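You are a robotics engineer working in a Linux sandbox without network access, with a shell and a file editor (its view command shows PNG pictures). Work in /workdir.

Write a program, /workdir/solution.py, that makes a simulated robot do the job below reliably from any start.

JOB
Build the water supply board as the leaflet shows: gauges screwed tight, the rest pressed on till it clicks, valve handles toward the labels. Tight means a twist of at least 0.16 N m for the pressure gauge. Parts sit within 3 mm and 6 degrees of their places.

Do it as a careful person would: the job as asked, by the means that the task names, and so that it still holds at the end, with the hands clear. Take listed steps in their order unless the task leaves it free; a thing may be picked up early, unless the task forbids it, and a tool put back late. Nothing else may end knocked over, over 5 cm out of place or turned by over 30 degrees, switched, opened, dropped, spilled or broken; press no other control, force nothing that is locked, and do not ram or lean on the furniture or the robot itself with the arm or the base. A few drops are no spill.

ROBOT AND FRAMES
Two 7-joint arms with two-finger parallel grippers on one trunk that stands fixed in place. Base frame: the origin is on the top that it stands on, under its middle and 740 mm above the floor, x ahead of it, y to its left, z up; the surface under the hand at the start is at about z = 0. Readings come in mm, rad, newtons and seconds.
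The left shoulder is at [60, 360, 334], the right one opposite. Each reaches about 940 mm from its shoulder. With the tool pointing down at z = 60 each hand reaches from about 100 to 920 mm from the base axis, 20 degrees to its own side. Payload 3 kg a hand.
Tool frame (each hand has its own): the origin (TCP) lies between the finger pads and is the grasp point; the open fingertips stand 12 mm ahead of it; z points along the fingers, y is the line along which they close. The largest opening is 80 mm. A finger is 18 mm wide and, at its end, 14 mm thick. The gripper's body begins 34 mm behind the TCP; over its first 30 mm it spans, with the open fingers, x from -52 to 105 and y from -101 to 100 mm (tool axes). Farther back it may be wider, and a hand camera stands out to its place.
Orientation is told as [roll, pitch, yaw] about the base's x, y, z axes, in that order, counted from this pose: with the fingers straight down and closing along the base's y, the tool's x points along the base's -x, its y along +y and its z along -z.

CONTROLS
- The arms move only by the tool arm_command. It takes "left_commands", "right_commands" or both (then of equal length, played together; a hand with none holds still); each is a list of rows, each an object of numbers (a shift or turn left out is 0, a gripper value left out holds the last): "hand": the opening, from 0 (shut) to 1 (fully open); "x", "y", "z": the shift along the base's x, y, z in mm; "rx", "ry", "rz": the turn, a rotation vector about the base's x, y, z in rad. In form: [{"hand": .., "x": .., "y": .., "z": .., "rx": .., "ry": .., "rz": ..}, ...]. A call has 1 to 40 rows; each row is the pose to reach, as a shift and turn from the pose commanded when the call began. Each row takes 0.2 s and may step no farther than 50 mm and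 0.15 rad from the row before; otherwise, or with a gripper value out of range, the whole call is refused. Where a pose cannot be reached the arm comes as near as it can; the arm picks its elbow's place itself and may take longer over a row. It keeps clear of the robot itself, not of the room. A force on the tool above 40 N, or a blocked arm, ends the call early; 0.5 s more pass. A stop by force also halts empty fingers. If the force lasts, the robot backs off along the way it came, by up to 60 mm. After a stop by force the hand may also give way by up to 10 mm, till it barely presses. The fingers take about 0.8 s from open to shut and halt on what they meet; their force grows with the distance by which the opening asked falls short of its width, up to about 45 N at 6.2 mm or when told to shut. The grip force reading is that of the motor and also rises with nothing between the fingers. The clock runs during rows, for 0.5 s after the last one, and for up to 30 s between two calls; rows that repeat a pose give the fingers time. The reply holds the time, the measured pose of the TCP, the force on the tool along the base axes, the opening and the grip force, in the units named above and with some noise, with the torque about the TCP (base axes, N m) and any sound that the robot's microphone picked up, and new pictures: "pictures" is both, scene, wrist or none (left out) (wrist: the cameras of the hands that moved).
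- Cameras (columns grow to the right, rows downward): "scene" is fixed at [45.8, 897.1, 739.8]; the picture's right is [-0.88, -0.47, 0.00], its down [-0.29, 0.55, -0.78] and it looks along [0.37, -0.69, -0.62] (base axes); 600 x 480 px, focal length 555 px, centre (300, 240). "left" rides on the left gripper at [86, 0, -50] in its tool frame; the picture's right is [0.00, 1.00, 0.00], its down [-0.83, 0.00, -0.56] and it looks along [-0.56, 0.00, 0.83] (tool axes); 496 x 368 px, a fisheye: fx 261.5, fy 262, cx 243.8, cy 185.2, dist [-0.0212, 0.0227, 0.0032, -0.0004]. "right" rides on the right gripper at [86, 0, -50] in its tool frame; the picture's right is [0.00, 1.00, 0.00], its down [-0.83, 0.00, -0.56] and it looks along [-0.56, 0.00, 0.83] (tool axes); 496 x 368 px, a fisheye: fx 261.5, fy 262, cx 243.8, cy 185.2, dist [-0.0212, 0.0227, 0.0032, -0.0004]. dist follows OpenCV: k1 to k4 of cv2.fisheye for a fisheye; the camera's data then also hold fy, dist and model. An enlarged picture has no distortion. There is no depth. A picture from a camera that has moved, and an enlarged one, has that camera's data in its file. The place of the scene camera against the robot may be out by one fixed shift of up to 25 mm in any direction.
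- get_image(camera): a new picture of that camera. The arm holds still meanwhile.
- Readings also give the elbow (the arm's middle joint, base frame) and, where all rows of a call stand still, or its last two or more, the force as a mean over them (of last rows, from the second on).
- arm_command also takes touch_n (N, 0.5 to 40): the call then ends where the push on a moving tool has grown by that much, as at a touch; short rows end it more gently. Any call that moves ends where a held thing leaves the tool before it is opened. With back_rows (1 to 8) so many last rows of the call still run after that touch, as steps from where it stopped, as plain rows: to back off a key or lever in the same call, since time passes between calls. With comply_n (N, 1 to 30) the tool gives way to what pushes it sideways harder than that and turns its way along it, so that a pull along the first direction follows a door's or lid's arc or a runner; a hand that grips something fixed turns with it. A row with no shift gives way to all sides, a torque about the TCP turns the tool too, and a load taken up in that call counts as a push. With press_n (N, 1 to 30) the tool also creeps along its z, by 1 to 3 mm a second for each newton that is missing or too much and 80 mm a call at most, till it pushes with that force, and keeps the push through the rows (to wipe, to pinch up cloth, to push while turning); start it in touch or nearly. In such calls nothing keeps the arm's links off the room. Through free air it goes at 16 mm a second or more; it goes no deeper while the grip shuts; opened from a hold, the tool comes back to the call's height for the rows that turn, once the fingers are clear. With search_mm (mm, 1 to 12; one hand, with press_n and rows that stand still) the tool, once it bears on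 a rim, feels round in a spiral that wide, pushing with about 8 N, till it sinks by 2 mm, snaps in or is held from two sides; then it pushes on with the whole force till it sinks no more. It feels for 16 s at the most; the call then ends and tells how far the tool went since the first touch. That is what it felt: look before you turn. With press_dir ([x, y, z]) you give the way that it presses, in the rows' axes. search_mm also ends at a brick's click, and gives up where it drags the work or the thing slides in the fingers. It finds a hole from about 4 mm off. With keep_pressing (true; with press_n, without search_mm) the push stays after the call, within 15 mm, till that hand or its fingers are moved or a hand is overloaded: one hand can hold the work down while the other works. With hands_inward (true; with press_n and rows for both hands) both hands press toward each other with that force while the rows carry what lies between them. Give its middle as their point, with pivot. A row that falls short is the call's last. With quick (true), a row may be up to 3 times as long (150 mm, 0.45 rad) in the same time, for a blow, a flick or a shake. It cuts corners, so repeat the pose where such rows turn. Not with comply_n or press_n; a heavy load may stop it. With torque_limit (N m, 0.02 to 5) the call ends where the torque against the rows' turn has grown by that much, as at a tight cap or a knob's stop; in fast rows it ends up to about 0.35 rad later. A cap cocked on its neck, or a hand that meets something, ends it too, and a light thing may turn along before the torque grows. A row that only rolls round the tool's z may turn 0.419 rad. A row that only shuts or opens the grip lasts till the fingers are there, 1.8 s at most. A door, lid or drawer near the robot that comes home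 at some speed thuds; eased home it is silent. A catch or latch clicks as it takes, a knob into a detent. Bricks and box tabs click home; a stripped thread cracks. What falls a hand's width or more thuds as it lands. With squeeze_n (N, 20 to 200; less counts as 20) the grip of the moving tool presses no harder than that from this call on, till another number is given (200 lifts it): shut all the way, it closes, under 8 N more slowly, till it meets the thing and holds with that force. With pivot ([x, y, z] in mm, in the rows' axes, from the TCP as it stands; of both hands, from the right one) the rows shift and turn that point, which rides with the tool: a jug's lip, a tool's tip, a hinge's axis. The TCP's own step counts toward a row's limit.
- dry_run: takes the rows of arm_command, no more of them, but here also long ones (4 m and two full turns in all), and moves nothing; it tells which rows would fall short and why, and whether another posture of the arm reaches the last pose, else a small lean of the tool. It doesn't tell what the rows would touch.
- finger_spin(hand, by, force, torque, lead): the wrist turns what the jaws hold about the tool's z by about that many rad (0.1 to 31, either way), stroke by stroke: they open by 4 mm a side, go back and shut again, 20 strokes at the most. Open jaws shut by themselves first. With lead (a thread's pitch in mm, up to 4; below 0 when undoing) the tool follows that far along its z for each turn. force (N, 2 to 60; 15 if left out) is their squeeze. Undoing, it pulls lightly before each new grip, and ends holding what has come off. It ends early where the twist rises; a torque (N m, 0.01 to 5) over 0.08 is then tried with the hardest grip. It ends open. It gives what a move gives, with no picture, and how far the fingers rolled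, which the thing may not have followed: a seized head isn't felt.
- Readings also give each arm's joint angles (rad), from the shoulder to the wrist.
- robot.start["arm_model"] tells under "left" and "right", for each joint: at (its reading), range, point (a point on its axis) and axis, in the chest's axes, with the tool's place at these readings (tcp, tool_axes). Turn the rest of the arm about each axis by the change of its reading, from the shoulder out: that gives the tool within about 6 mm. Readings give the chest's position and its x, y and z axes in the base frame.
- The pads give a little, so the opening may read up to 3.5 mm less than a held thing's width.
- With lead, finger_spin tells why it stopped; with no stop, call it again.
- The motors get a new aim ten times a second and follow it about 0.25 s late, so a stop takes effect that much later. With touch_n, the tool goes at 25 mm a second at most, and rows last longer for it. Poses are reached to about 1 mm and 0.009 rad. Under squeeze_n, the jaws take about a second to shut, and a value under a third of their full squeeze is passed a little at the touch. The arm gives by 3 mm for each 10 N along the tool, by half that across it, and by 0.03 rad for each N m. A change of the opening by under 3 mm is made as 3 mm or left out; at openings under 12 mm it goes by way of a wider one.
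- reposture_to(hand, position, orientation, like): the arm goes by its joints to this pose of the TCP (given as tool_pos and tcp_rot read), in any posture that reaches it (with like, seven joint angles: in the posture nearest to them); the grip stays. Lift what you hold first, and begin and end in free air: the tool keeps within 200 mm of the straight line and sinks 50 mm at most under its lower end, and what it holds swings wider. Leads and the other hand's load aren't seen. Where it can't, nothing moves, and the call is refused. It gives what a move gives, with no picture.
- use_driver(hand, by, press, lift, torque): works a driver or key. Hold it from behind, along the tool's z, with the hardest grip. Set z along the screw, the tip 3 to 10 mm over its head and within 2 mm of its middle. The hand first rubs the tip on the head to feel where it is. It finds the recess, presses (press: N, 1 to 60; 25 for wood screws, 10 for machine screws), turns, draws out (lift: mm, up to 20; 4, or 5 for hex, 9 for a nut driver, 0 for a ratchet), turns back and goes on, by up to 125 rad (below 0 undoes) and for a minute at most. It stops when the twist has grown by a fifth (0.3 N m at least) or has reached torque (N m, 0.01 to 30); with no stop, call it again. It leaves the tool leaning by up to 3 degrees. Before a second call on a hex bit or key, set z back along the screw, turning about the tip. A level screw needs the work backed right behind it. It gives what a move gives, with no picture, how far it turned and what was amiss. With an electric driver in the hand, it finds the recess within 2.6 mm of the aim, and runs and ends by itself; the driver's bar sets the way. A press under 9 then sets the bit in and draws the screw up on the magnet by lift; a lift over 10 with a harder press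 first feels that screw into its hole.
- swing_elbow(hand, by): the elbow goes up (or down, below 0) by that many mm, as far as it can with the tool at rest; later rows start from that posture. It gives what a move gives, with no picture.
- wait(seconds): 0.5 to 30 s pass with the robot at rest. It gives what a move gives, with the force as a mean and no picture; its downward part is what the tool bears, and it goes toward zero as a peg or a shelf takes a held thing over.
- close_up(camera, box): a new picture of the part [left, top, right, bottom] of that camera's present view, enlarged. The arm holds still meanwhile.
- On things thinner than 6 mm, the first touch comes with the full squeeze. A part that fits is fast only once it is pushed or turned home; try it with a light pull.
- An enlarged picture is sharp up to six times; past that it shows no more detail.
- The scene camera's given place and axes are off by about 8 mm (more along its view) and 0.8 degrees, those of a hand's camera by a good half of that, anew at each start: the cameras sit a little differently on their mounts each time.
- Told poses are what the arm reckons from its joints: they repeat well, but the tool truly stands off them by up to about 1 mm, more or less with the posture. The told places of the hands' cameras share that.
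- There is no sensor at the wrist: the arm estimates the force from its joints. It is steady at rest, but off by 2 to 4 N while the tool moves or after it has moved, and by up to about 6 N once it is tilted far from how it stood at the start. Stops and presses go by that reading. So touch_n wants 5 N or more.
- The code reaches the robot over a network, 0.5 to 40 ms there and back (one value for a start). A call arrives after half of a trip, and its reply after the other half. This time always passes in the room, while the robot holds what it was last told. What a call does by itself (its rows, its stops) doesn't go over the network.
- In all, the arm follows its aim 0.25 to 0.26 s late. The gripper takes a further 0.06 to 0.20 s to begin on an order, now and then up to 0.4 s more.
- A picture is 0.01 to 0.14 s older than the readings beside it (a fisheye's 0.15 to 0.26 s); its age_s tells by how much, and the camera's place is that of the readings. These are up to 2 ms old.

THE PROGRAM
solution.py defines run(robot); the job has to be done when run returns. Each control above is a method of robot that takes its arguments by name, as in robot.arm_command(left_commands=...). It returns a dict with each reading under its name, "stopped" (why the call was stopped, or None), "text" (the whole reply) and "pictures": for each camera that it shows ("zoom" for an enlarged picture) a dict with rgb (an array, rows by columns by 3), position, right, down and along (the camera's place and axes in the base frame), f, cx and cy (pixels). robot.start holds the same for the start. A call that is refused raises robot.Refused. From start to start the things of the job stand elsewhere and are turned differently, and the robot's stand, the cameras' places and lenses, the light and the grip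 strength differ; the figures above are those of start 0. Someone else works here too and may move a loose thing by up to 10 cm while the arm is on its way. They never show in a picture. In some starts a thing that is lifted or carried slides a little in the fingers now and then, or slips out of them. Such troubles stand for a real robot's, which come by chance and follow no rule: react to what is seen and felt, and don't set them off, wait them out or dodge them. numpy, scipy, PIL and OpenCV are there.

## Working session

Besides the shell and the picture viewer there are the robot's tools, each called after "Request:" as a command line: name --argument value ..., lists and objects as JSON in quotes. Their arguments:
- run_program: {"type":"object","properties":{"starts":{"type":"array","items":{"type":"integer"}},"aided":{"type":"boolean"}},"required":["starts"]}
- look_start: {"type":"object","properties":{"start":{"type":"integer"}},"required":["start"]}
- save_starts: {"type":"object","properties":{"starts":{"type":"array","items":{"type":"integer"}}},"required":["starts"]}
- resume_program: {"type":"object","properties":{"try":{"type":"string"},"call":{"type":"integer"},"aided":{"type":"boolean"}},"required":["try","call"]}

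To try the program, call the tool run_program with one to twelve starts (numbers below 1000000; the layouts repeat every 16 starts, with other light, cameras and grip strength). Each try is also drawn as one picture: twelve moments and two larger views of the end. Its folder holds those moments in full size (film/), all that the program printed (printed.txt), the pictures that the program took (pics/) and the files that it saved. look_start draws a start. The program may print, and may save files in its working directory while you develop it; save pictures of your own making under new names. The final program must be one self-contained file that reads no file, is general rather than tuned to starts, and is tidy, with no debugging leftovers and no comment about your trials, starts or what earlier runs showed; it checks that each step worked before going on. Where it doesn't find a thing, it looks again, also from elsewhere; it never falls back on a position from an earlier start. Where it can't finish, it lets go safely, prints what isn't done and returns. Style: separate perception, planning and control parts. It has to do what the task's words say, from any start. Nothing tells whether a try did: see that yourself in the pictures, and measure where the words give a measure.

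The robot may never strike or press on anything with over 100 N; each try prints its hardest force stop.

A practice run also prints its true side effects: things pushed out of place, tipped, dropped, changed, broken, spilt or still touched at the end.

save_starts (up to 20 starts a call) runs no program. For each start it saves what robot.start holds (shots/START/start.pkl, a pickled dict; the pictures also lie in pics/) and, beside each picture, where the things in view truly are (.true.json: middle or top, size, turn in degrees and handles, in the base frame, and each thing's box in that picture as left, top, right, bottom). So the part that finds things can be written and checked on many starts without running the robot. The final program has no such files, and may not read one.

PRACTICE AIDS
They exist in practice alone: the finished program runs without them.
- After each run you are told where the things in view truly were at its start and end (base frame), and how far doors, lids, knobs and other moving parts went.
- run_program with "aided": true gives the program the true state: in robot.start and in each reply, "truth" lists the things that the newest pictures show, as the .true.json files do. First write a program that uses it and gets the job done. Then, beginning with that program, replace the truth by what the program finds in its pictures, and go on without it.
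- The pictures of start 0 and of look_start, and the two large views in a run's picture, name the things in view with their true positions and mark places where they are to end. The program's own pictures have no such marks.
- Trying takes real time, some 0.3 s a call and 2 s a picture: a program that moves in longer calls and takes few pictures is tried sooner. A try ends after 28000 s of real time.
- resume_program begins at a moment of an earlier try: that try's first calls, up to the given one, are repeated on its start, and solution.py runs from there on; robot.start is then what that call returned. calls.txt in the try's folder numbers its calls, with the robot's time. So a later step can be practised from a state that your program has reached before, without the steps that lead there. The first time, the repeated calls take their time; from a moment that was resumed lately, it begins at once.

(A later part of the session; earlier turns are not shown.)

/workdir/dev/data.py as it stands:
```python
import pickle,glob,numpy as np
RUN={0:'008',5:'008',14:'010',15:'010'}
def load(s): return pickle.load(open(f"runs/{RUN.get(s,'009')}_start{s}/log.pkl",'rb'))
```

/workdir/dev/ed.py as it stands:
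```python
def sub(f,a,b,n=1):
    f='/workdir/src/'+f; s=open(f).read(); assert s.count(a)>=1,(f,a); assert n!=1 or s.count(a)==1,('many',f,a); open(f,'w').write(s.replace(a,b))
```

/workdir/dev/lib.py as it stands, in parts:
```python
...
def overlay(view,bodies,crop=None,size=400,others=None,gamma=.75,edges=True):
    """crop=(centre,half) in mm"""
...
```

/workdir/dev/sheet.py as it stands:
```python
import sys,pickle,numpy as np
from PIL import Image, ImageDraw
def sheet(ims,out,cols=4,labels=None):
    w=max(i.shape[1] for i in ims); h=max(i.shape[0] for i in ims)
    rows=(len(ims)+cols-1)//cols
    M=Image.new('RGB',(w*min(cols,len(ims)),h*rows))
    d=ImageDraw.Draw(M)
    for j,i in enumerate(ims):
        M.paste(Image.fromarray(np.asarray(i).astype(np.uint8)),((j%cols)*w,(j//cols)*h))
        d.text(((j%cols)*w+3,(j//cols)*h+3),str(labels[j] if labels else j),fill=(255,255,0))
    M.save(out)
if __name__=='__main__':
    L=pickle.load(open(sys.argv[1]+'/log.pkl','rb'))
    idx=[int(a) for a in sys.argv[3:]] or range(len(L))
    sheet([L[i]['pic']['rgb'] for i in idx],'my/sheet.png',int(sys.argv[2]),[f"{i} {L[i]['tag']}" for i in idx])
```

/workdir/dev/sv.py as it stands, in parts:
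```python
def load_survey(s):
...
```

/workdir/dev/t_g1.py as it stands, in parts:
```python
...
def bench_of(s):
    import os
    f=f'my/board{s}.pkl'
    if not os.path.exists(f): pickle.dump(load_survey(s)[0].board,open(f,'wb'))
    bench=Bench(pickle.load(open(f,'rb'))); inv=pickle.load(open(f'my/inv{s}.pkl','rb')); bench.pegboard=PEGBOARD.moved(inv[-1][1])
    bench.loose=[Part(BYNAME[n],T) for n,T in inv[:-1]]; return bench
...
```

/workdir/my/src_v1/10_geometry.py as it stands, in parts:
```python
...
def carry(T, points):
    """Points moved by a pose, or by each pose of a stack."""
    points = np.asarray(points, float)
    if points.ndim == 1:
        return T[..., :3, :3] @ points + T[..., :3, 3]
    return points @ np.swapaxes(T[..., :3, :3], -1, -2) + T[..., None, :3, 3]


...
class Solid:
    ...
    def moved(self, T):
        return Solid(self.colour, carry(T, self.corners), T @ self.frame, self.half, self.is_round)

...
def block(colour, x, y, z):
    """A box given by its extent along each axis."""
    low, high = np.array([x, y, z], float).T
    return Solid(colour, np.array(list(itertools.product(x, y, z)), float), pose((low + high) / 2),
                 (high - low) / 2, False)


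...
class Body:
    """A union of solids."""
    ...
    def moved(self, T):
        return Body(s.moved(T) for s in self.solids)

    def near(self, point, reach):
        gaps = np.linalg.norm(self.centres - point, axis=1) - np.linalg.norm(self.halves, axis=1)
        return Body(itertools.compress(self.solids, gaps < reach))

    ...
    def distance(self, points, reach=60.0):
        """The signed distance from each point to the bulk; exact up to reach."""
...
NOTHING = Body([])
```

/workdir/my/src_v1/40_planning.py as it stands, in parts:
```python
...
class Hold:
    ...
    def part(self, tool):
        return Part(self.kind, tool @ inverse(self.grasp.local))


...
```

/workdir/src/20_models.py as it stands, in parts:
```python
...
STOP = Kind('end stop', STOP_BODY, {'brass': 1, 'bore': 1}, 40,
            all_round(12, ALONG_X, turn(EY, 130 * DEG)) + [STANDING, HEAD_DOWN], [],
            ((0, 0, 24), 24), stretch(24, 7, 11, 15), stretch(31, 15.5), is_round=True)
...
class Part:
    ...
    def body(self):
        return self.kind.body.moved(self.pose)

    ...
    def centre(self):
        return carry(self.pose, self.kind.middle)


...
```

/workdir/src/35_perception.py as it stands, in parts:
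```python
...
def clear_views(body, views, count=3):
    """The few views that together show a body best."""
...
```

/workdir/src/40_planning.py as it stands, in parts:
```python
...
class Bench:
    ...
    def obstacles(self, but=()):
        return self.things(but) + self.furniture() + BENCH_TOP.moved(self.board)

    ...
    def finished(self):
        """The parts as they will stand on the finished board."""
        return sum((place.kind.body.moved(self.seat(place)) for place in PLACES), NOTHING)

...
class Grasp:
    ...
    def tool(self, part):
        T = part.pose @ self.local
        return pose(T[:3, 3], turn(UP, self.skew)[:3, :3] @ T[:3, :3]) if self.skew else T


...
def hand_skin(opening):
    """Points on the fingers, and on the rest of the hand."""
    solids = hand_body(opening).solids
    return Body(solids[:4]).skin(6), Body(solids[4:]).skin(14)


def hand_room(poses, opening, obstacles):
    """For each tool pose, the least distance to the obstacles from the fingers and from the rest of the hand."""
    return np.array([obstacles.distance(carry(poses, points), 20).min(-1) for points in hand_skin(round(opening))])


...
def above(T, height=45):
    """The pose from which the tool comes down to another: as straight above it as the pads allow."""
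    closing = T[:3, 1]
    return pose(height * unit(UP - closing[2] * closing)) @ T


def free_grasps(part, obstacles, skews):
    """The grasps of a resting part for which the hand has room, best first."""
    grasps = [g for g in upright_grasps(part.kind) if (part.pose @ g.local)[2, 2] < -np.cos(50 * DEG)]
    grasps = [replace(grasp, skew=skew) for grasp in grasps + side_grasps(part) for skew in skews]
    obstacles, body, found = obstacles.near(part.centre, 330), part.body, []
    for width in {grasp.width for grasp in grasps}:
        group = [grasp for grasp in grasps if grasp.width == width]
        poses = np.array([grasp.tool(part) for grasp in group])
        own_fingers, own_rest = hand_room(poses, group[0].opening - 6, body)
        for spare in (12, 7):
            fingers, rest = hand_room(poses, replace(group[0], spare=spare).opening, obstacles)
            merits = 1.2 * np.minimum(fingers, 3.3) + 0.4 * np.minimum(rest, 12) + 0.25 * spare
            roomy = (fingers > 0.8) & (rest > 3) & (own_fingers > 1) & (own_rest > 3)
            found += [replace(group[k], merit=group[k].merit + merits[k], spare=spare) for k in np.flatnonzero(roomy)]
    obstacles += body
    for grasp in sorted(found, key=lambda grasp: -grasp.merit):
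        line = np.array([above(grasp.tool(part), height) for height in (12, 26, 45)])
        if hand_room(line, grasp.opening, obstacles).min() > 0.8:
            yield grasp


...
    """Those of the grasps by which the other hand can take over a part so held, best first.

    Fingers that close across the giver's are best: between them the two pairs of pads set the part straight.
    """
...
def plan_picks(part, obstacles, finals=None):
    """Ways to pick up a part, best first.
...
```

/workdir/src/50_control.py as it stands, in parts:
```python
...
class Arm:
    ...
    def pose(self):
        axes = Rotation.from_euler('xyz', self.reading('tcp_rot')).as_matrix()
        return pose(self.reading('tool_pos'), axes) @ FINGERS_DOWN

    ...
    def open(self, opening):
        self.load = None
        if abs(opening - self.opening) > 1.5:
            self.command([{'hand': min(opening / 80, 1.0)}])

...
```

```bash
        if place.kind.is_round:
            seat = seat @ turn(UP, heading((inverse(seat) @ arm.part.pose)[:3, 0]))
        return seat

    def inspect(self, arm, place, seat):
        """How far a part stands over its seat and is turned from it, or None if it isn't there."""
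        part = Part(place.kind, seat)
        view = arm.close_up(part.centre, part.kind.radius + 15)
        others = self.bench.things([self.bench.fitted[place]]).near(part.centre, 200)
        T, score = fit_pose(part.kind.body, seat, [view], others,
                            (0.3, 0.3, 5, 1e-4, 1e-4, 1e-4 if part.kind.is_round else 0.2), (8, 5, 3, 2, 1.2))
        move, rotation = difference(seat, T)
        return (move[2], rotation[2]) if score > 0.25 else None


class Handler:
    """Picks parts up, passes them from hand to hand and puts them down."""

    def __init__(self, crew, scout):
        self.crew, self.scout, self.bench, self.tried = crew, scout, crew.bench, []

    def picks(self, part, finals=None):
        """Ways to pick a part up: those first that haven't been tried."""
        spare = []
        for pick in plan_picks(part, self.bench.obstacles([part]), finals):
            times = sum(map(pick.resembles, self.tried))
            if times == 0:
                yield pick
            elif times == 1:
                spare.append(pick)
        yield from spare

    def fetch(self, place):
        """Gets a part for the place into a hand, held so that it can be fitted. Returns that arm."""
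        finals = seating_grasps(self.bench, place)
        for _ in range(5):
            part = self.scout.examine(*self.choose(place.kind, finals))
            arm = self.pick_up(self.picks(part, finals))
            if arm:
                return arm if arm.grasp.upright else self.hand_over(arm, finals[OTHER[arm.hand]])
            self.make_room(part)
        raise Setback(f'no {place.kind.name} could be gripped')

    def choose(self, kind, finals):
        """The part to take next, and the hand to look at it with. Those near the board go while there is room."""
        finished = self.bench.finished()

        def rank(part):
            failures = sum(np.linalg.norm(pick.part.centre - part.centre) < 25 for pick in self.tried)
            return failures, finished.distance(part.centre, 2000)

        parts = sorted((part for part in self.bench.loose if part.kind is kind), key=rank)
        if not parts:
            raise Setback(f'no {kind.name} was found')
        pick = next((pick for part in parts for pick in self.picks(part, finals)), None)
        return (pick.part, pick.hand) if pick else (parts[0], nearer_hand(parts[0].centre))

    def pick_up(self, picks):
        """Lifts a part in the first of these ways that an arm can follow. Returns that arm, or None."""
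        for pick in itertools.islice(picks, 6):
            self.tried.append(pick)
            arm, part = self.crew.use(pick.hand), pick.part
            arm.open(pick.grasp.opening)
            if self.crew.come_down(arm, [pick.way]) is not None:
                self.scout.recheck(arm, part)
                arm.move(above(pick.grasp.tool(part), 38))
                arm.take(part.kind, pick.grasp, pick.grasp.tool(part))
                self.bench.loose.remove(part)
                arm.leave()
                return arm
        return None

    def hand_over(self, giver, finals):
        """Passes the part to the other hand, which takes it from above. Returns that arm."""
        crew, taker = self.crew, self.crew.arms[OTHER[giver.hand]]
        taker.open(finals[0].opening)
        for meeting in itertools.islice(plan_meetings(self.bench, giver.hand, giver.grasp, finals, giver.joints), 8):
            if crew.can_start(giver, meeting.giving) and crew.can_start(taker, meeting.taking):
                break
            crew.park(taker)
        else:
            raise Setback('the hands found no way to meet')
        grasp, stand_off = meeting.grasp, taker.pose
        try:
            taker.move(taker.pose @ shift(z=20))
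            self.scout.check_grip(giver, taker)
            if not taking_grasps([grasp], giver.grasp, 0.3):
                raise Setback(f'the {giver.load.name} has shifted too far to be passed on')
            taker.move(giver.part.pose @ grasp.local @ shift(z=-38))
            taker.take(giver.load, grasp, giver.part.pose @ grasp.local)
        except Setback:
            taker.move(taker.pose @ shift(z=-min(40.0, taker.short_of(stand_off))), stand_off)
            raise
        try:
            giver.open(giver.grasp.opening)
        finally:
            giver.move(giver.pose @ STAND_OFF)
        crew.park(giver)
        return taker

    def put_down(self, arm):
        """Lays the held part on a free spot from where it can be taken well."""
        bench, kind = self.bench, arm.load
        self.crew.use(arm.hand)
        self.scout.check_grip(arm)
        finals = seating_grasps(bench, next(p for p in PLACES if p.kind is kind and p not in bench.fitted))
        ways = plan_put_downs(bench, self.crew.space(arm), kind, arm.grasp, arm.pose[:3, 3], finals)
        T = self.crew.come_down(arm, ways)
        if T is None:
            raise Setback(f'there was no room to put the {kind.name} down')
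        arm.feel(shift(z=-8) @ T, 6)
        bench.loose.append(arm.part)
        arm.open(arm.grasp.opening)
        arm.leave()

    def make_room(self, part):
        """Moves a part that can't be taken as it lies to a free spot, or else one of its neighbours."""
        for other in sorted(self.bench.loose, key=lambda other: np.linalg.norm(other.centre - part.centre)):
            if other.body.distance(part.centre, 200) < 130 and any(self.picks(other)):
                arm = self.pick_up(self.picks(part if other is part else self.examined(other)))
                if arm:
                    return self.put_down(arm)
                break
        raise Setback(f'the {part.kind.name} could not be gripped', part.centre)

    def examined(self, part):
        return self.scout.examine(part, nearer_hand(part.centre))

    def clear_board(self):
        """Moves aside the fittings that would be in the way, or out of reach, once the board is full."""
        for _ in range(8):
            part = next((part for part in self.bench.loose
                         if gets_shut_in(self.bench, part) and any(self.picks(part))), None)
            if part is None:
                return
            part = self.examined(part)
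            if gets_shut_in(self.bench, part):
                self.make_room(part)


class Fitter:
    """Fits the parts, and makes good what goes wrong."""

    def __init__(self, crew, scout):
        self.crew, self.scout, self.bench = crew, scout, crew.bench
        self.handler, self.done = Handler(crew, scout), set()

    def build(self):
        for step in STEPS:
            self.persist(self.handler.clear_board, 3)
            for place in step:
                if place.kind not in FITTINGS or HEADER_PLACES[place.row] in self.done:
                    self.persist(lambda: self.fit(place), 8)

    def persist(self, task, attempts):
        """Tries a task again after each setback, once the hands are free and all parts are accounted for."""
        trouble = None
        for _ in range(attempts):
            try:
                self.free_hands()
                if trouble:
                    self.scout.search(trouble.where)
                return task()
            except Setback as setback:
                print(f'Setback: {setback}.')
                trouble = setback

    def free_hands(self):
        for arm in self.crew.arms.values():
            arm.leave()
        for arm in self.crew.arms.values():
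            if arm.load:
                self.handler.put_down(arm)

    def fit(self, place):
        if place in self.bench.fitted:
            return
        arm = self.handler.fetch(place)
        ways = plan_seatings(self.bench, self.crew.space(arm), arm.grasp, place, arm.joints)
        if self.crew.come_down(arm, sorted(ways, key=lambda way: way.cost)) is None:
            raise Setback(f'the {arm.hand} arm could not bring the {place.name} to its place')
        clicks = self.crew.rig.clicks
        seat = self.set_on(arm, place)
        self.bench.fitted[place] = Part(place.kind, seat)
        is_fast = self.screw_in(arm, seat) if place.kind is GAUGE else self.push_home(arm, place, seat, clicks)
        arm.move(shift(z=seat[2, 3] + place.kind.upright[0][2] + 45 - arm.pose[2, 3]) @ arm.pose)
        found = self.scout.inspect(arm, place, seat)
        if found is None and not is_fast:
            del self.bench.fitted[place]
            raise Setback(f'the {place.name} did not stay in its place', seat[:3, 3])
        if is_fast and (found is None or (abs(found[0]) < 3 and abs(found[1]) < 6 * DEG)):
            self.done.add(place)
        arm.leave()

    def set_on(self, arm, place):
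        """Lines the held part up with its place, and lowers it onto it. Returns its seat."""
        depth = place.rim - place.seat[2, 3]
        for _ in range(3):
            for _ in range(3):
                seat = self.scout.sight_seat(arm, place)
                move, rotation = difference(above(seat @ arm.grasp.local), arm.pose)
                arm.move(above(seat @ arm.grasp.local))
                if np.linalg.norm(move) < 3 and np.linalg.norm(rotation) < 2 * DEG:
                    break
            T = seat @ arm.grasp.local
            arm.move(shift(z=depth + 8) @ T)
            arm.feel(shift(z=-2) @ T)
            if place.kind is GAUGE:
                return seat
            if arm.pose[2, 3] - T[2, 3] > depth - 6:
                arm.press(12, 1, search_mm=5)
                arm.ease()
                arm.feel(shift(z=T[2, 3] - 2 - arm.pose[2, 3]) @ arm.pose)
            if arm.pose[2, 3] - T[2, 3] < 7:
                return seat
            arm.move(shift(z=T[2, 3] + 45 - arm.pose[2, 3]) @ arm.pose)
        raise Setback(f'the {place.name} would not go on')

    def push_home(self, arm, place, seat, clicks):
        """Presses a part till it clicks: in the grip, then with the fingertips. Returns whether it did."""
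        rig, kind, opening = self.crew.rig, place.kind, arm.grasp.opening
        if rig.clicks == clicks:
            arm.press(22, 2)
        arm.ease()
        arm.open(opening)
        if rig.clicks == clicks:
            top = pose(carry(seat, (*kind.upright[0][:2], kind.height + FINGERTIP)), arm.pose[:3, :3])
            arm.move(shift(z=10) @ top)
            arm.shut()
            arm.feel(shift(z=-3) @ top)
            for depth in (0, 3, 5, 7, 9):
                if rig.clicks == clicks:
                    arm.press(30, 2)
                    if depth:
                        arm.shove(depth)
                    arm.ease()
            arm.move(shift(z=10) @ top)
            arm.open(opening)
        return rig.clicks > clicks

    def screw_in(self, arm, seat):
        """Screws a gauge that stands in its port tight. Returns whether it got so."""
        arm.press(8, 1.6)
        arm.ease()
        height = arm.part.pose[2, 3] + GAUGE.upright[0][2]
        arm.open(arm.grasp.opening)
        arm.move(pose((*seat[:2, 3], height), axes_from(-UP, arm.pose[:3, 0])))
        arm.shut()
        arm.press(8, 1.6)
        return arm.screw(GAUGE_TORQUE)


def run(robot):
    done = set()
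    crew = Crew(robot)
    try:
        scout = Scout(crew)
        scout.get_bearings()
        scout.search()
        fitter = Fitter(crew, scout)
        done = fitter.done
        fitter.build()
        fitter.persist(lambda: [crew.park(arm) for arm in crew.arms.values()], 3)
    except Setback as setback:
        print(f'Gave up: {setback}.')
    left = [place.name for place in PLACES if place not in done]
    print(f'Not done: {", ".join(left)}.' if left else 'The water supply board is built.')
E
python - <<'E'
exec(open('/workdir/dev/ed.py').read())
sub('20_models.py',"PLACES = sum(STEPS, [])\n","PLACES = sum(STEPS, [])\nHEADER_PLACES = {place.row: place for place in STEPS[0]}\n")
sub('20_models.py',"BOARD_TOP, CLIP_FLOOR = 18, 30\n","BOARD_TOP, CLIP_FLOOR = 18, 30\nGAUGE_PITCH, GAUGE_TORQUE = 1.4, 0.3\n")
sub('20_models.py',"def hand_body(opening):","FINGERTIP = 12\n\n\ndef hand_body(opening):")
sub('40_planning.py',"def taking_grasps(grasps, held):","def taking_grasps(grasps, held, margin=2.0):")
sub('40_planning.py',"if fingers[k] > 2 and rest[k] > 6]","if fingers[k] > margin and rest[k] > 3 * margin]")
sub('40_planning.py',"""@dataclass
class Meeting:""",'''def nearer_hand(point):
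    return 'left' if point[1] > 0 else 'right'


def gets_shut_in(bench, part):
    """Whether a loose fitting would be in the way of the finished board, or out of reach beside it."""
    finished = bench.finished()
    gap = finished.distance(carry(part.pose, part.kind.samples), 200).min()
    if part.kind not in FITTINGS or gap > 150:
        return False
    return gap < 10 or not any(plan_picks(part, bench.obstacles(bench.loose) + finished))


@dataclass
class Meeting:''')
sub('40_planning.py',"""def plan_put_downs(bench, space, kind, grasp, start):
    \"\"\"Ways to lay a held part on a free spot of the bench, best first.\"\"\"
""","""def plan_put_downs(bench, space, kind, grasp, start, finals):
    \"\"\"Ways to lay a held part on a free spot of the bench: those first from where it can go to its place.\"\"\"
""")
sub('40_planning.py',"""    for spot in spots[np.argsort(np.linalg.norm(spots - start, axis=1) / 25 + cramped / 2 - room)[:60]]:
        ways = []
""","""    spare = []
    for spot in spots[np.argsort(np.linalg.norm(spots - start, axis=1) / 25 + cramped / 2 - room)[:60]]:
        ways = []
""")
sub('40_planning.py',"""        yield from sorted(filter(None, ways), key=lambda way: way.cost)[:2]
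""","""        for way in sorted(filter(None, ways), key=lambda way: way.cost)[:2]:
            laid = Part(kind, way.poses[-1] @ inverse(grasp.local))
            if any(plan_picks(laid, obstacles + bench.finished(), finals)):
                yield way
            else:
                spare.append(way)
    yield from spare
""")
sub('35_perception.py',"""        self.times_seen += view.shows(self.points) & ~view.hides(self.points)
""","""        self.times_seen += view.shows(self.points) & ~view.hides(self.points)

    def parts(self, views, known, kinds):
        \"\"\"The parts of these kinds that lie in the square. The views, which may be others', serve to pose them.\"\"\"
        patch = Patch(self.centre, self.half + 45, 2.5, self.views[:4], known)
        return [part for part in find_parts(patch, views, known, kinds) if self.holds(part.centre, 10)]
""")
E
cat > dev/t_j1.py <<'E'
# the whole job's decisions, offline, with ideal arms
import sys; argv=sys.argv; __name__='x'
exec(open('/workdir/dev/t_g1.py').read())
class FArm:
    def __init__(s,h): s.hand=h; s.load=None; s.joints=HOME; s.pose=np.eye(4)
    def leave(s): pass
    def open(s,w): s.load=None
    def feel(s,T,f): s.pose=shift(z=8)@T; print('        put at',s.part.centre.round())
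    part=Arm.part
class FCrew:
    def __init__(s,bench): s.bench=bench; s.arms={h:FArm(h) for h in HANDS}
    def use(s,h): return s.arms[h]
    def space(s,arm): return Space(arm.hand,s.bench.obstacles(),PARKED,s.bench.lane()).carrying(arm.load,arm.grasp)
    def come_down(s,arm,ways):
        w=next(iter(ways),None); return w and w.poses[2]
class FScout:
    def examine(s,p,h): return p
    def check_grip(s,*a): pass
    def search(s,*a): pass
def pick_up(self,picks):
    pk=next(picks,None)
    if not pk: return None
    self.tried.append(pk); arm=self.crew.arms[pk.hand]; arm.load,arm.grasp=pk.part.kind,replace(pk.grasp,skew=0,spare=12); arm.pose=pk.way.poses[0]; arm.joints=pk.way.posture
    self.bench.loose.remove(pk.part); print('     pick',pk.part.kind.name,pk.part.centre.round().astype(int)[:2],gdesc(pk)); return arm
def hand_over(self,giver,finals):
    mt=next(plan_meetings(self.bench,giver.hand,giver.grasp,finals,giver.joints),None)
    if not mt: raise Setback('no meeting')
    t=self.crew.arms[OTHER[giver.hand]]; t.load,t.grasp=giver.load,mt.grasp; giver.load=None; t.joints=mt.taking.posture; return t
def fit(self,place):
    arm=self.handler.fetch(place); ways=list(plan_seatings(self.bench,self.crew.space(arm),arm.grasp,place,arm.joints))
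    if not ways: raise Setback('no seating')
    w=min(ways,key=lambda w:w.cost); print(f'  {place.name} {arm.hand} cost {w.cost:.1f} t {time.process_time()-T0:.0f}',flush=True)
    arm.load=None; self.bench.fitted[place]=Part(place.kind,self.bench.seat(place)); self.done.add(place)
Handler.pick_up=pick_up; Handler.hand_over=hand_over; Fitter.fit=fit
_p=Fitter.persist; Fitter.persist=lambda s,t,n:_p(s,t,min(n,2))
for s in map(int,argv[1:]):
    bench=bench_of(s); print('start',s,bench.board[:2,3].round()); T0=time.process_time()
    bench.loose=[p for p in bench.loose if not (s==2 and np.linalg.norm(p.centre[:2]-(313,50))<5)]
    f=Fitter(FCrew(bench),FScout()); f.build(); print('start',s,'done',len(f.done),'t',round(time.process_time()-T0),flush=True)
E
export OMP_NUM_THREADS=1 OPENBLAS_NUM_THREADS=1; (timeout 2000 python dev/t_j1.py 0 2 4 6 8 10 12 14 > my/ga.txt 2>&1 &); (timeout 2000 python dev/t_j1.py 1 3 5 7 9 11 13 15 > my/gb.txt 2>&1 &); sleep 240; cat my/ga.txt | cut -c1-150 | head -70
```

```text
(no output)
```

```bash
cd /workdir; cat my/ga.txt my/gb.txt | cut -c1-150 | head -40; pkill -f t_j1; export OMP_NUM_THREADS=1 OPENBLAS_NUM_THREADS=1; cat > my/t.py <<'E'
import sys; sys.argv=sys.argv[:1]
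exec(open('/workdir/dev/t_g2.py').read())
import cProfile,pstats
bench=bench_of(0); part=min(bench.loose,key=lambda p:np.linalg.norm(p.centre[:2]-(523,184)))
pr=cProfile.Profile(); pr.enable(); print(gets_shut_in(bench,part)); pr.disable()
pstats.Stats(pr).sort_stats('cumtime').print_stats(10)
E
python my/t.py | cut -c1-150
```

```text
True
         611824 function calls (611446 primitive calls) in 6.074 seconds

   Ordered by: cumulative time
   List reduced from 159 to 10 due to restriction <10>

   ncalls  tottime  percall  cumtime  percall filename:lineno(function)
        1    0.000    0.000    6.076    6.076 /workdir/src/40_planning.py:393(gets_shut_in)
    379/1    0.000    0.000    6.072    6.072 {built-in method builtins.any}
        1    0.000    0.000    6.072    6.072 /workdir/src/40_planning.py:363(plan_picks)
        3    0.001    0.000    6.070    2.023 /workdir/src/40_planning.py:381(<genexpr>)
        3    0.005    0.002    6.069    2.023 /workdir/src/40_planning.py:274(free_grasps)
       18    0.028    0.002    5.568    0.309 /workdir/src/40_planning.py:235(hand_room)
       37    3.413    0.092    5.256    0.142 /workdir/src/10_geometry.py:137(distance)
     8968    1.066    0.000    1.066    0.000 {method 'reduce' of 'numpy.ufunc' objects}
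      528    0.223    0.000    0.740    0.001 {built-in method builtins.sum}
     1777    0.515    0.000    0.515    0.000 /workdir/src/10_geometry.py:148(<genexpr>)
```

```bash
cd /workdir; export OMP_NUM_THREADS=1 OPENBLAS_NUM_THREADS=1; (timeout -s INT 100 python -u dev/t_j1.py 1 > my/gb.txt 2>&1 &); timeout -s INT 100 python -u dev/t_j1.py 0 2>&1 | cut -c1-150 | grep -v '^    [a-zA-Z~^]\|^  *[~^]' | tail -30; sleep 1; cut -c1-150 my/gb.txt | grep -v '^    [a-zA-Z~^]\|^  *[~^]' | tail -30
```

```text
start 0 [330.  -5.]
     pick gauge [475   3] l UP w48+12 at[0, 0, 35] tilt0 m21.8
Traceback (most recent call last):
  File "/workdir/dev/t_j1.py", line 39, in <module>
  File "/workdir/src/60_job.py", line 343, in build
  File "/workdir/dev/t_j1.py", line 35, in <lambda>
    _p=Fitter.persist; Fitter.persist=lambda s,t,n:_p(s,t,min(n,2))
  File "/workdir/src/60_job.py", line 356, in persist
  File "/workdir/src/60_job.py", line 331, in clear_board
  File "/workdir/src/60_job.py", line 315, in make_room
  File "/workdir/src/60_job.py", line 301, in put_down
  File "/workdir/dev/t_j1.py", line 15, in come_down
  File "/workdir/src/40_planning.py", line 465, in plan_put_downs
  File "/workdir/src/40_planning.py", line 323, in plan_way_down
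  File "/workdir/src/40_planning.py", line 133, in reach
  File "/workdir/src/40_planning.py", line 109, in room
KeyboardInterrupt
start 1 [ 330. -104.]
     pick blue valve [ 472 -101] r side w21+12 at[0, -7, 61] tilt13 m8.0
Traceback (most recent call last):
  File "/workdir/dev/t_j1.py", line 39, in <module>
  File "/workdir/src/60_job.py", line 343, in build
  File "/workdir/dev/t_j1.py", line 35, in <lambda>
    _p=Fitter.persist; Fitter.persist=lambda s,t,n:_p(s,t,min(n,2))
  File "/workdir/src/60_job.py", line 356, in persist
  File "/workdir/src/60_job.py", line 331, in clear_board
  File "/workdir/src/60_job.py", line 315, in make_room
  File "/workdir/src/60_job.py", line 301, in put_down
  File "/workdir/dev/t_j1.py", line 15, in come_down
  File "/workdir/src/40_planning.py", line 468, in plan_put_downs
  File "/workdir/src/40_planning.py", line 382, in plan_picks
  File "/workdir/src/40_planning.py", line 381, in <genexpr>
  File "/workdir/src/40_planning.py", line 284, in free_grasps
  File "/workdir/src/40_planning.py", line 237, in hand_room
  File "/workdir/src/10_geometry.py", line 149, in distance
KeyboardInterrupt
```

```bash
cd /workdir; python - <<'E'
exec(open('/workdir/dev/ed.py').read())
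sub('40_planning.py',"if any(plan_picks(laid, obstacles + bench.finished(), finals)):","if any(plan_picks(laid, bench.obstacles() + bench.finished(), finals)):")
s=open('src/40_planning.py').read()
a=s.index("    obstacles, body, found = obstacles.near(part.centre, 330), part.body, []"); b=s.index("def taking_grasps")
s=s[:a]+'''    obstacles, body, found = obstacles.near(part.centre, 330), part.body, []
    for width in {grasp.width for grasp in grasps}:
        group = [grasp for grasp in grasps if grasp.width == width]
        poses = np.array([grasp.tool(part) for grasp in group])
        rest = obstacles.distance(carry(poses, hand_skin(0)[1]), 13).min(1)
        group, poses, rest = list(itertools.compress(group, rest > 3)), poses[rest > 3], rest[rest > 3]
        for spare in (12, 7) if group else ():
            points = hand_skin(round(replace(group[0], spare=spare).opening))[0]
            fingers = obstacles.distance(carry(poses, points), 4).min(1)
            merits = 1.2 * np.minimum(fingers, 3.3) + 0.4 * np.minimum(rest, 12) + 0.25 * spare
            found += [replace(group[k], merit=group[k].merit + merits[k], spare=spare)
                      for k in np.flatnonzero(fingers > 0.8)]
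    obstacles += body
    for grasp in sorted(found, key=lambda grasp: -grasp.merit):
        T = grasp.tool(part)
        if (hand_room(T, grasp.opening + 6 - grasp.spare, body) > (1, 3)).all():
            if hand_room(np.array([above(T, height) for height in (12, 26, 45)]), grasp.opening, obstacles).min() > 0.8:
                yield grasp


'''+s[b:]
open('src/40_planning.py','w').write(s)
E
export OMP_NUM_THREADS=1 OPENBLAS_NUM_THREADS=1; (timeout 3000 python -u dev/t_j1.py 0 2 4 6 8 10 12 14 > my/ga.txt 2>&1 &); (timeout 3000 python -u dev/t_j1.py 1 3 5 7 9 11 13 15 > my/gb.txt 2>&1 &); sleep 200; cat my/ga.txt | cut -c1-150 | head -70
```

```text
start 0 [330.  -5.]
     pick gauge [475   3] l UP w48+12 at[0, 0, 35] tilt0 m21.8
        put at [632. 499.  23.]
     pick red header [ 363 -288] l UP w16+12 at[0, -12, 49] tilt0 m21.8
  red header left cost 2.7 t 19
     pick blue header [ 452 -402] r UP w16+12 at[0, -12, 49] tilt0 m21.8
  blue header right cost 2.7 t 20
     pick end stop [292 280] r side w24+12 at[7, 0, 5] tilt15 m6.5
  end stop on stub 2 of the red header left cost 2.7 t 35
     pick end stop [297 505] l side w24+12 at[7, 0, 5] tilt15 m9.3
  end stop on stub 4 of the red header right cost 3.2 t 41
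     pick gauge [604 272] l side w48+12 at[-1, 2, 30] tilt30 m9.8
        put at [321. 545.  22.]
Setback: the end stop could not be gripped.
Setback: the end stop could not be gripped.
     pick gauge [321 545] l UP w48+12 at[0, 0, 35] tilt40 m21.8
  gauge on the red header left cost 2.5 t 69
     pick gauge [632 499] l UP w48+12 at[0, 0, 35] tilt0 m21.8
  gauge on the blue header left cost 4.4 t 72
     pick red valve [336 355] r side w24+12 at[4, 6, 6] tilt13 m7.7
  red valve on stub 1 of the red header left cost 2.9 t 86
     pick red valve [656 355] l side w24+12 at[1, 3, 14] tilt4 m11.0
  red valve on stub 3 of the red header right cost 2.5 t 89
     pick blue valve [199 203] r side w24+7 at[1, 3, 11] tilt19 m6.5
  blue valve on stub 1 of the blue header left cost 3.5 t 95
     pick blue valve [235 275] r side w24+12 at[0, 4, 14] tilt4 m10.8 e[90, 0, 65]
  blue valve on stub 3 of the blue header left cost 4.7 t 100
     pick blue valve [487 562] l side w24+12 at[1, -3, 14] tilt4 m11.0
  blue valve on stub 4 of the blue header right cost 4.3 t 104
start 0 done 11 t 104
start 2 [ 280. -155.]
     pick red header [ 228 -474] r side w16+12 at[0, -11, 49] tilt15 m10.5
        put at [ -40. -705.   32.]
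     pick red header [ -40 -705] r UP w16+12 at[0, -12, 49] tilt0 m21.8
  red header right cost 4.6 t 43
     pick blue header [ 263 -597] r UP w16+12 at[0, -12, 49] tilt0 m21.8
  blue header right cost 10.4 t 44
     pick end stop [432 338] r side w24+12 at[7, 0, 5] tilt15 m9.3
  end stop on stub 2 of the red header left cost 2.5 t 66
     pick end stop [456  67] r side w31+12 at[9, 4, 16] tilt23 m1.5 SKEW
        put at [ 315. -475.   12.]
```

```bash
cd /workdir; ls runs/02[012]_start7/ runs/02[012]_start7/pics | head -70; cat > my/t.py <<'E'
exec(open('/workdir/dev/lib.py').read()); exec(open('/workdir/dev/sv.py').read())
bench,wide,tiles,L=load_survey(0); views=[v for t in tiles for v in t.views]
b=STOP.body.moved(pose((523,184,0))); ims=[]
for v in clear_views(b,views,3):
    env=Body([block('brass',(208,415),(-225,225),(0,62))]).moved(bench.board); v.cover=NOTHING
    ims.append(overlay(v,[env],(np.array([523,184,12.]),100),480))
cv2.imwrite('my/o.png',np.hstack(ims)[...,::-1])
E
python my/t.py
```

```text
runs/020_start7/:
calls.txt
film
film.png
log.pkl
pics
printed.txt
solution.py

runs/020_start7/pics:
063_left.json
063_left.png
066_scene.json
066_scene.png
069_scene.json
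069_scene.png
072_scene.json
072_scene.png
078_zoom.json
078_zoom.png
081_zoom.json
081_zoom.png
083_zoom.json
083_zoom.png
087_zoom.json
087_zoom.png
089_zoom.json
089_zoom.png
090_zoom.json
090_zoom.png
093_zoom.json
093_zoom.png
095_zoom.json
095_zoom.png
100_zoom.json
100_zoom.png
101_scene.json
101_scene.png
103_scene.json
103_scene.png
108_scene.json
108_scene.png
109_zoom.json
109_zoom.png
111_scene.json
111_scene.png
114_scene.json
114_scene.png

runs/021_start7/:
calls.txt
film
film.png
log.pkl
pics
printed.txt
solution.py

runs/021_start7/pics:
089_zoom.json
089_zoom.png
094_zoom.json
094_zoom.png
096_zoom.json
096_zoom.png
097_zoom.json
097_zoom.png
100_zoom.json
100_zoom.png
102_zoom.json
```

View /workdir/my/o.png

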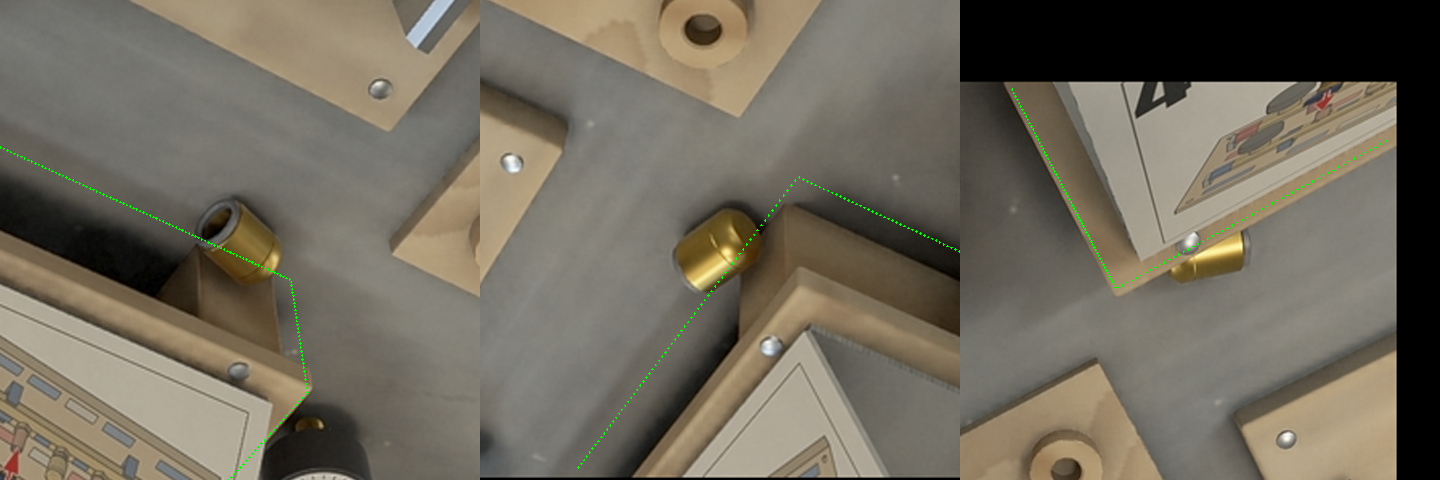

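```bash
cd /workdir; ps aux | grep t_j1 | head; grep -E "^start|Setback|put at" my/g[ab].txt | cut -c1-220; wc -l src/*.py dev/*.py
```

```text
agent     4978  0.0  0.0   7696  3172 ?        S    21:18   0:00 timeout 3000 python -u dev/t_j1.py 0 2 4 6 8 10 12 14
agent     4980  0.0  0.0   7696  3168 ?        S    21:18   0:00 timeout 3000 python -u dev/t_j1.py 1 3 5 7 9 11 13 15
agent     5030  0.0  0.0   4320  2652 ?        S    21:25   0:00 grep t_j1
my/ga.txt:start 0 [330.  -5.]
my/ga.txt:        put at [632. 499.  23.]
my/ga.txt:        put at [321. 545.  22.]
my/ga.txt:Setback: the end stop could not be gripped.
my/ga.txt:Setback: the end stop could not be gripped.
my/ga.txt:start 0 done 11 t 104
my/ga.txt:start 2 [ 280. -155.]
my/ga.txt:        put at [ -40. -705.   32.]
my/ga.txt:        put at [ 315. -475.   12.]
my/ga.txt:Setback: there was no room to put the red valve down.
my/ga.txt:Setback: there was no room to put the red valve down.
my/ga.txt:Setback: there was no room to put the red valve down.
my/ga.txt:Setback: there was no room to put the red valve down.
my/ga.txt:Setback: there was no room to put the red valve down.
my/ga.txt:Setback: there was no room to put the red valve down.
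my/ga.txt:Setback: there was no room to put the red valve down.
my/ga.txt:Setback: there was no room to put the red valve down.
my/ga.txt:Setback: there was no room to put the red valve down.
my/ga.txt:Setback: there was no room to put the red valve down.
my/ga.txt:Setback: there was no room to put the red valve down.
my/ga.txt:Setback: there was no room to put the red valve down.
my/ga.txt:Setback: there was no room to put the red valve down.
my/ga.txt:Setback: there was no room to put the red valve down.
my/ga.txt:Setback: there was no room to put the red valve down.
my/ga.txt:Setback: there was no room to put the red valve down.
my/ga.txt:Setback: there was no room to put the red valve down.
my/ga.txt:Setback: there was no room to put the red valve down.
my/ga.txt:start 2 done 4 t 140
my/ga.txt:start 4 [ 329. -105.]
my/ga.txt:        put at [322. 445.  15.]
my/ga.txt:start 4 done 12 t 77
my/ga.txt:start 6 [ 330. -105.]
my/ga.txt:        put at [ 321. -426.   12.]
my/ga.txt:start 6 done 12 t 90
my/ga.txt:start 8 [330.  45.]
my/gb.txt:start 1 [ 330. -104.]
my/gb.txt:        put at [ 586. -517.   14.]
my/gb.txt:        put at [322. 446.  23.]
my/gb.txt:start 1 done 12 t 115
my/gb.txt:start 3 [ 330. -105.]
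my/gb.txt:        put at [674. 309.  22.]
my/gb.txt:start 3 done 12 t 75
my/gb.txt:start 5 [330.  95.]
my/gb.txt:        put at [676. 507.  12.]
    14 src/00_head.py
   167 src/10_geometry.py
   222 src/20_models.py
    80 src/25_kinematics.py
   252 src/30_vision.py
   298 src/35_perception.py
   475 src/40_planning.py
   220 src/50_control.py
   460 src/60_job.py
    47 dev/cal_off.py
     3 dev/data.py
     2 dev/ed.py
    25 dev/hooks.py
    24 dev/k1.py
    26 dev/lib.py
     7 dev/r1.py
    15 dev/sheet.py
    30 dev/sv.py
     8 dev/t_b1.py
    37 dev/t_b2.py
    17 dev/t_b3.py
     2 dev/t_b4.py
    17 dev/t_b5.py
    19 dev/t_b6.py
     8 dev/t_b7.py
    10 dev/t_cal.py
    29 dev/t_g1.py
    22 dev/t_g2.py
    39 dev/t_j1.py
     8 dev/t_k.py
    22 dev/t_p1.py
    12 dev/t_p10.py
     9 dev/t_p11.py
    29 dev/t_p2.py
    17 dev/t_p3.py
    10 dev/t_p4.py
    11 dev/t_p5.py
    13 dev/t_p6.py
    16 dev/t_p7.py
     7 dev/t_p8.py
    11 dev/t_p9.py
     8 dev/t_s.py
    26 dev/x1.py
    11 dev/x10.py
    28 dev/x11.py
    22 dev/x12.py
    15 dev/x13.py
    32 dev/x2.py
    32 dev/x3.py
    12 dev/x4.py
    28 dev/x5.py
    22 dev/x6.py
    22 dev/x7.py
    18 dev/x8.py
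     8 dev/x9.py
    42 dev/x_base.py
    53 dev/x_kin.py
    59 dev/x_view.py
   154 dev/xk.py
  3332 total
```

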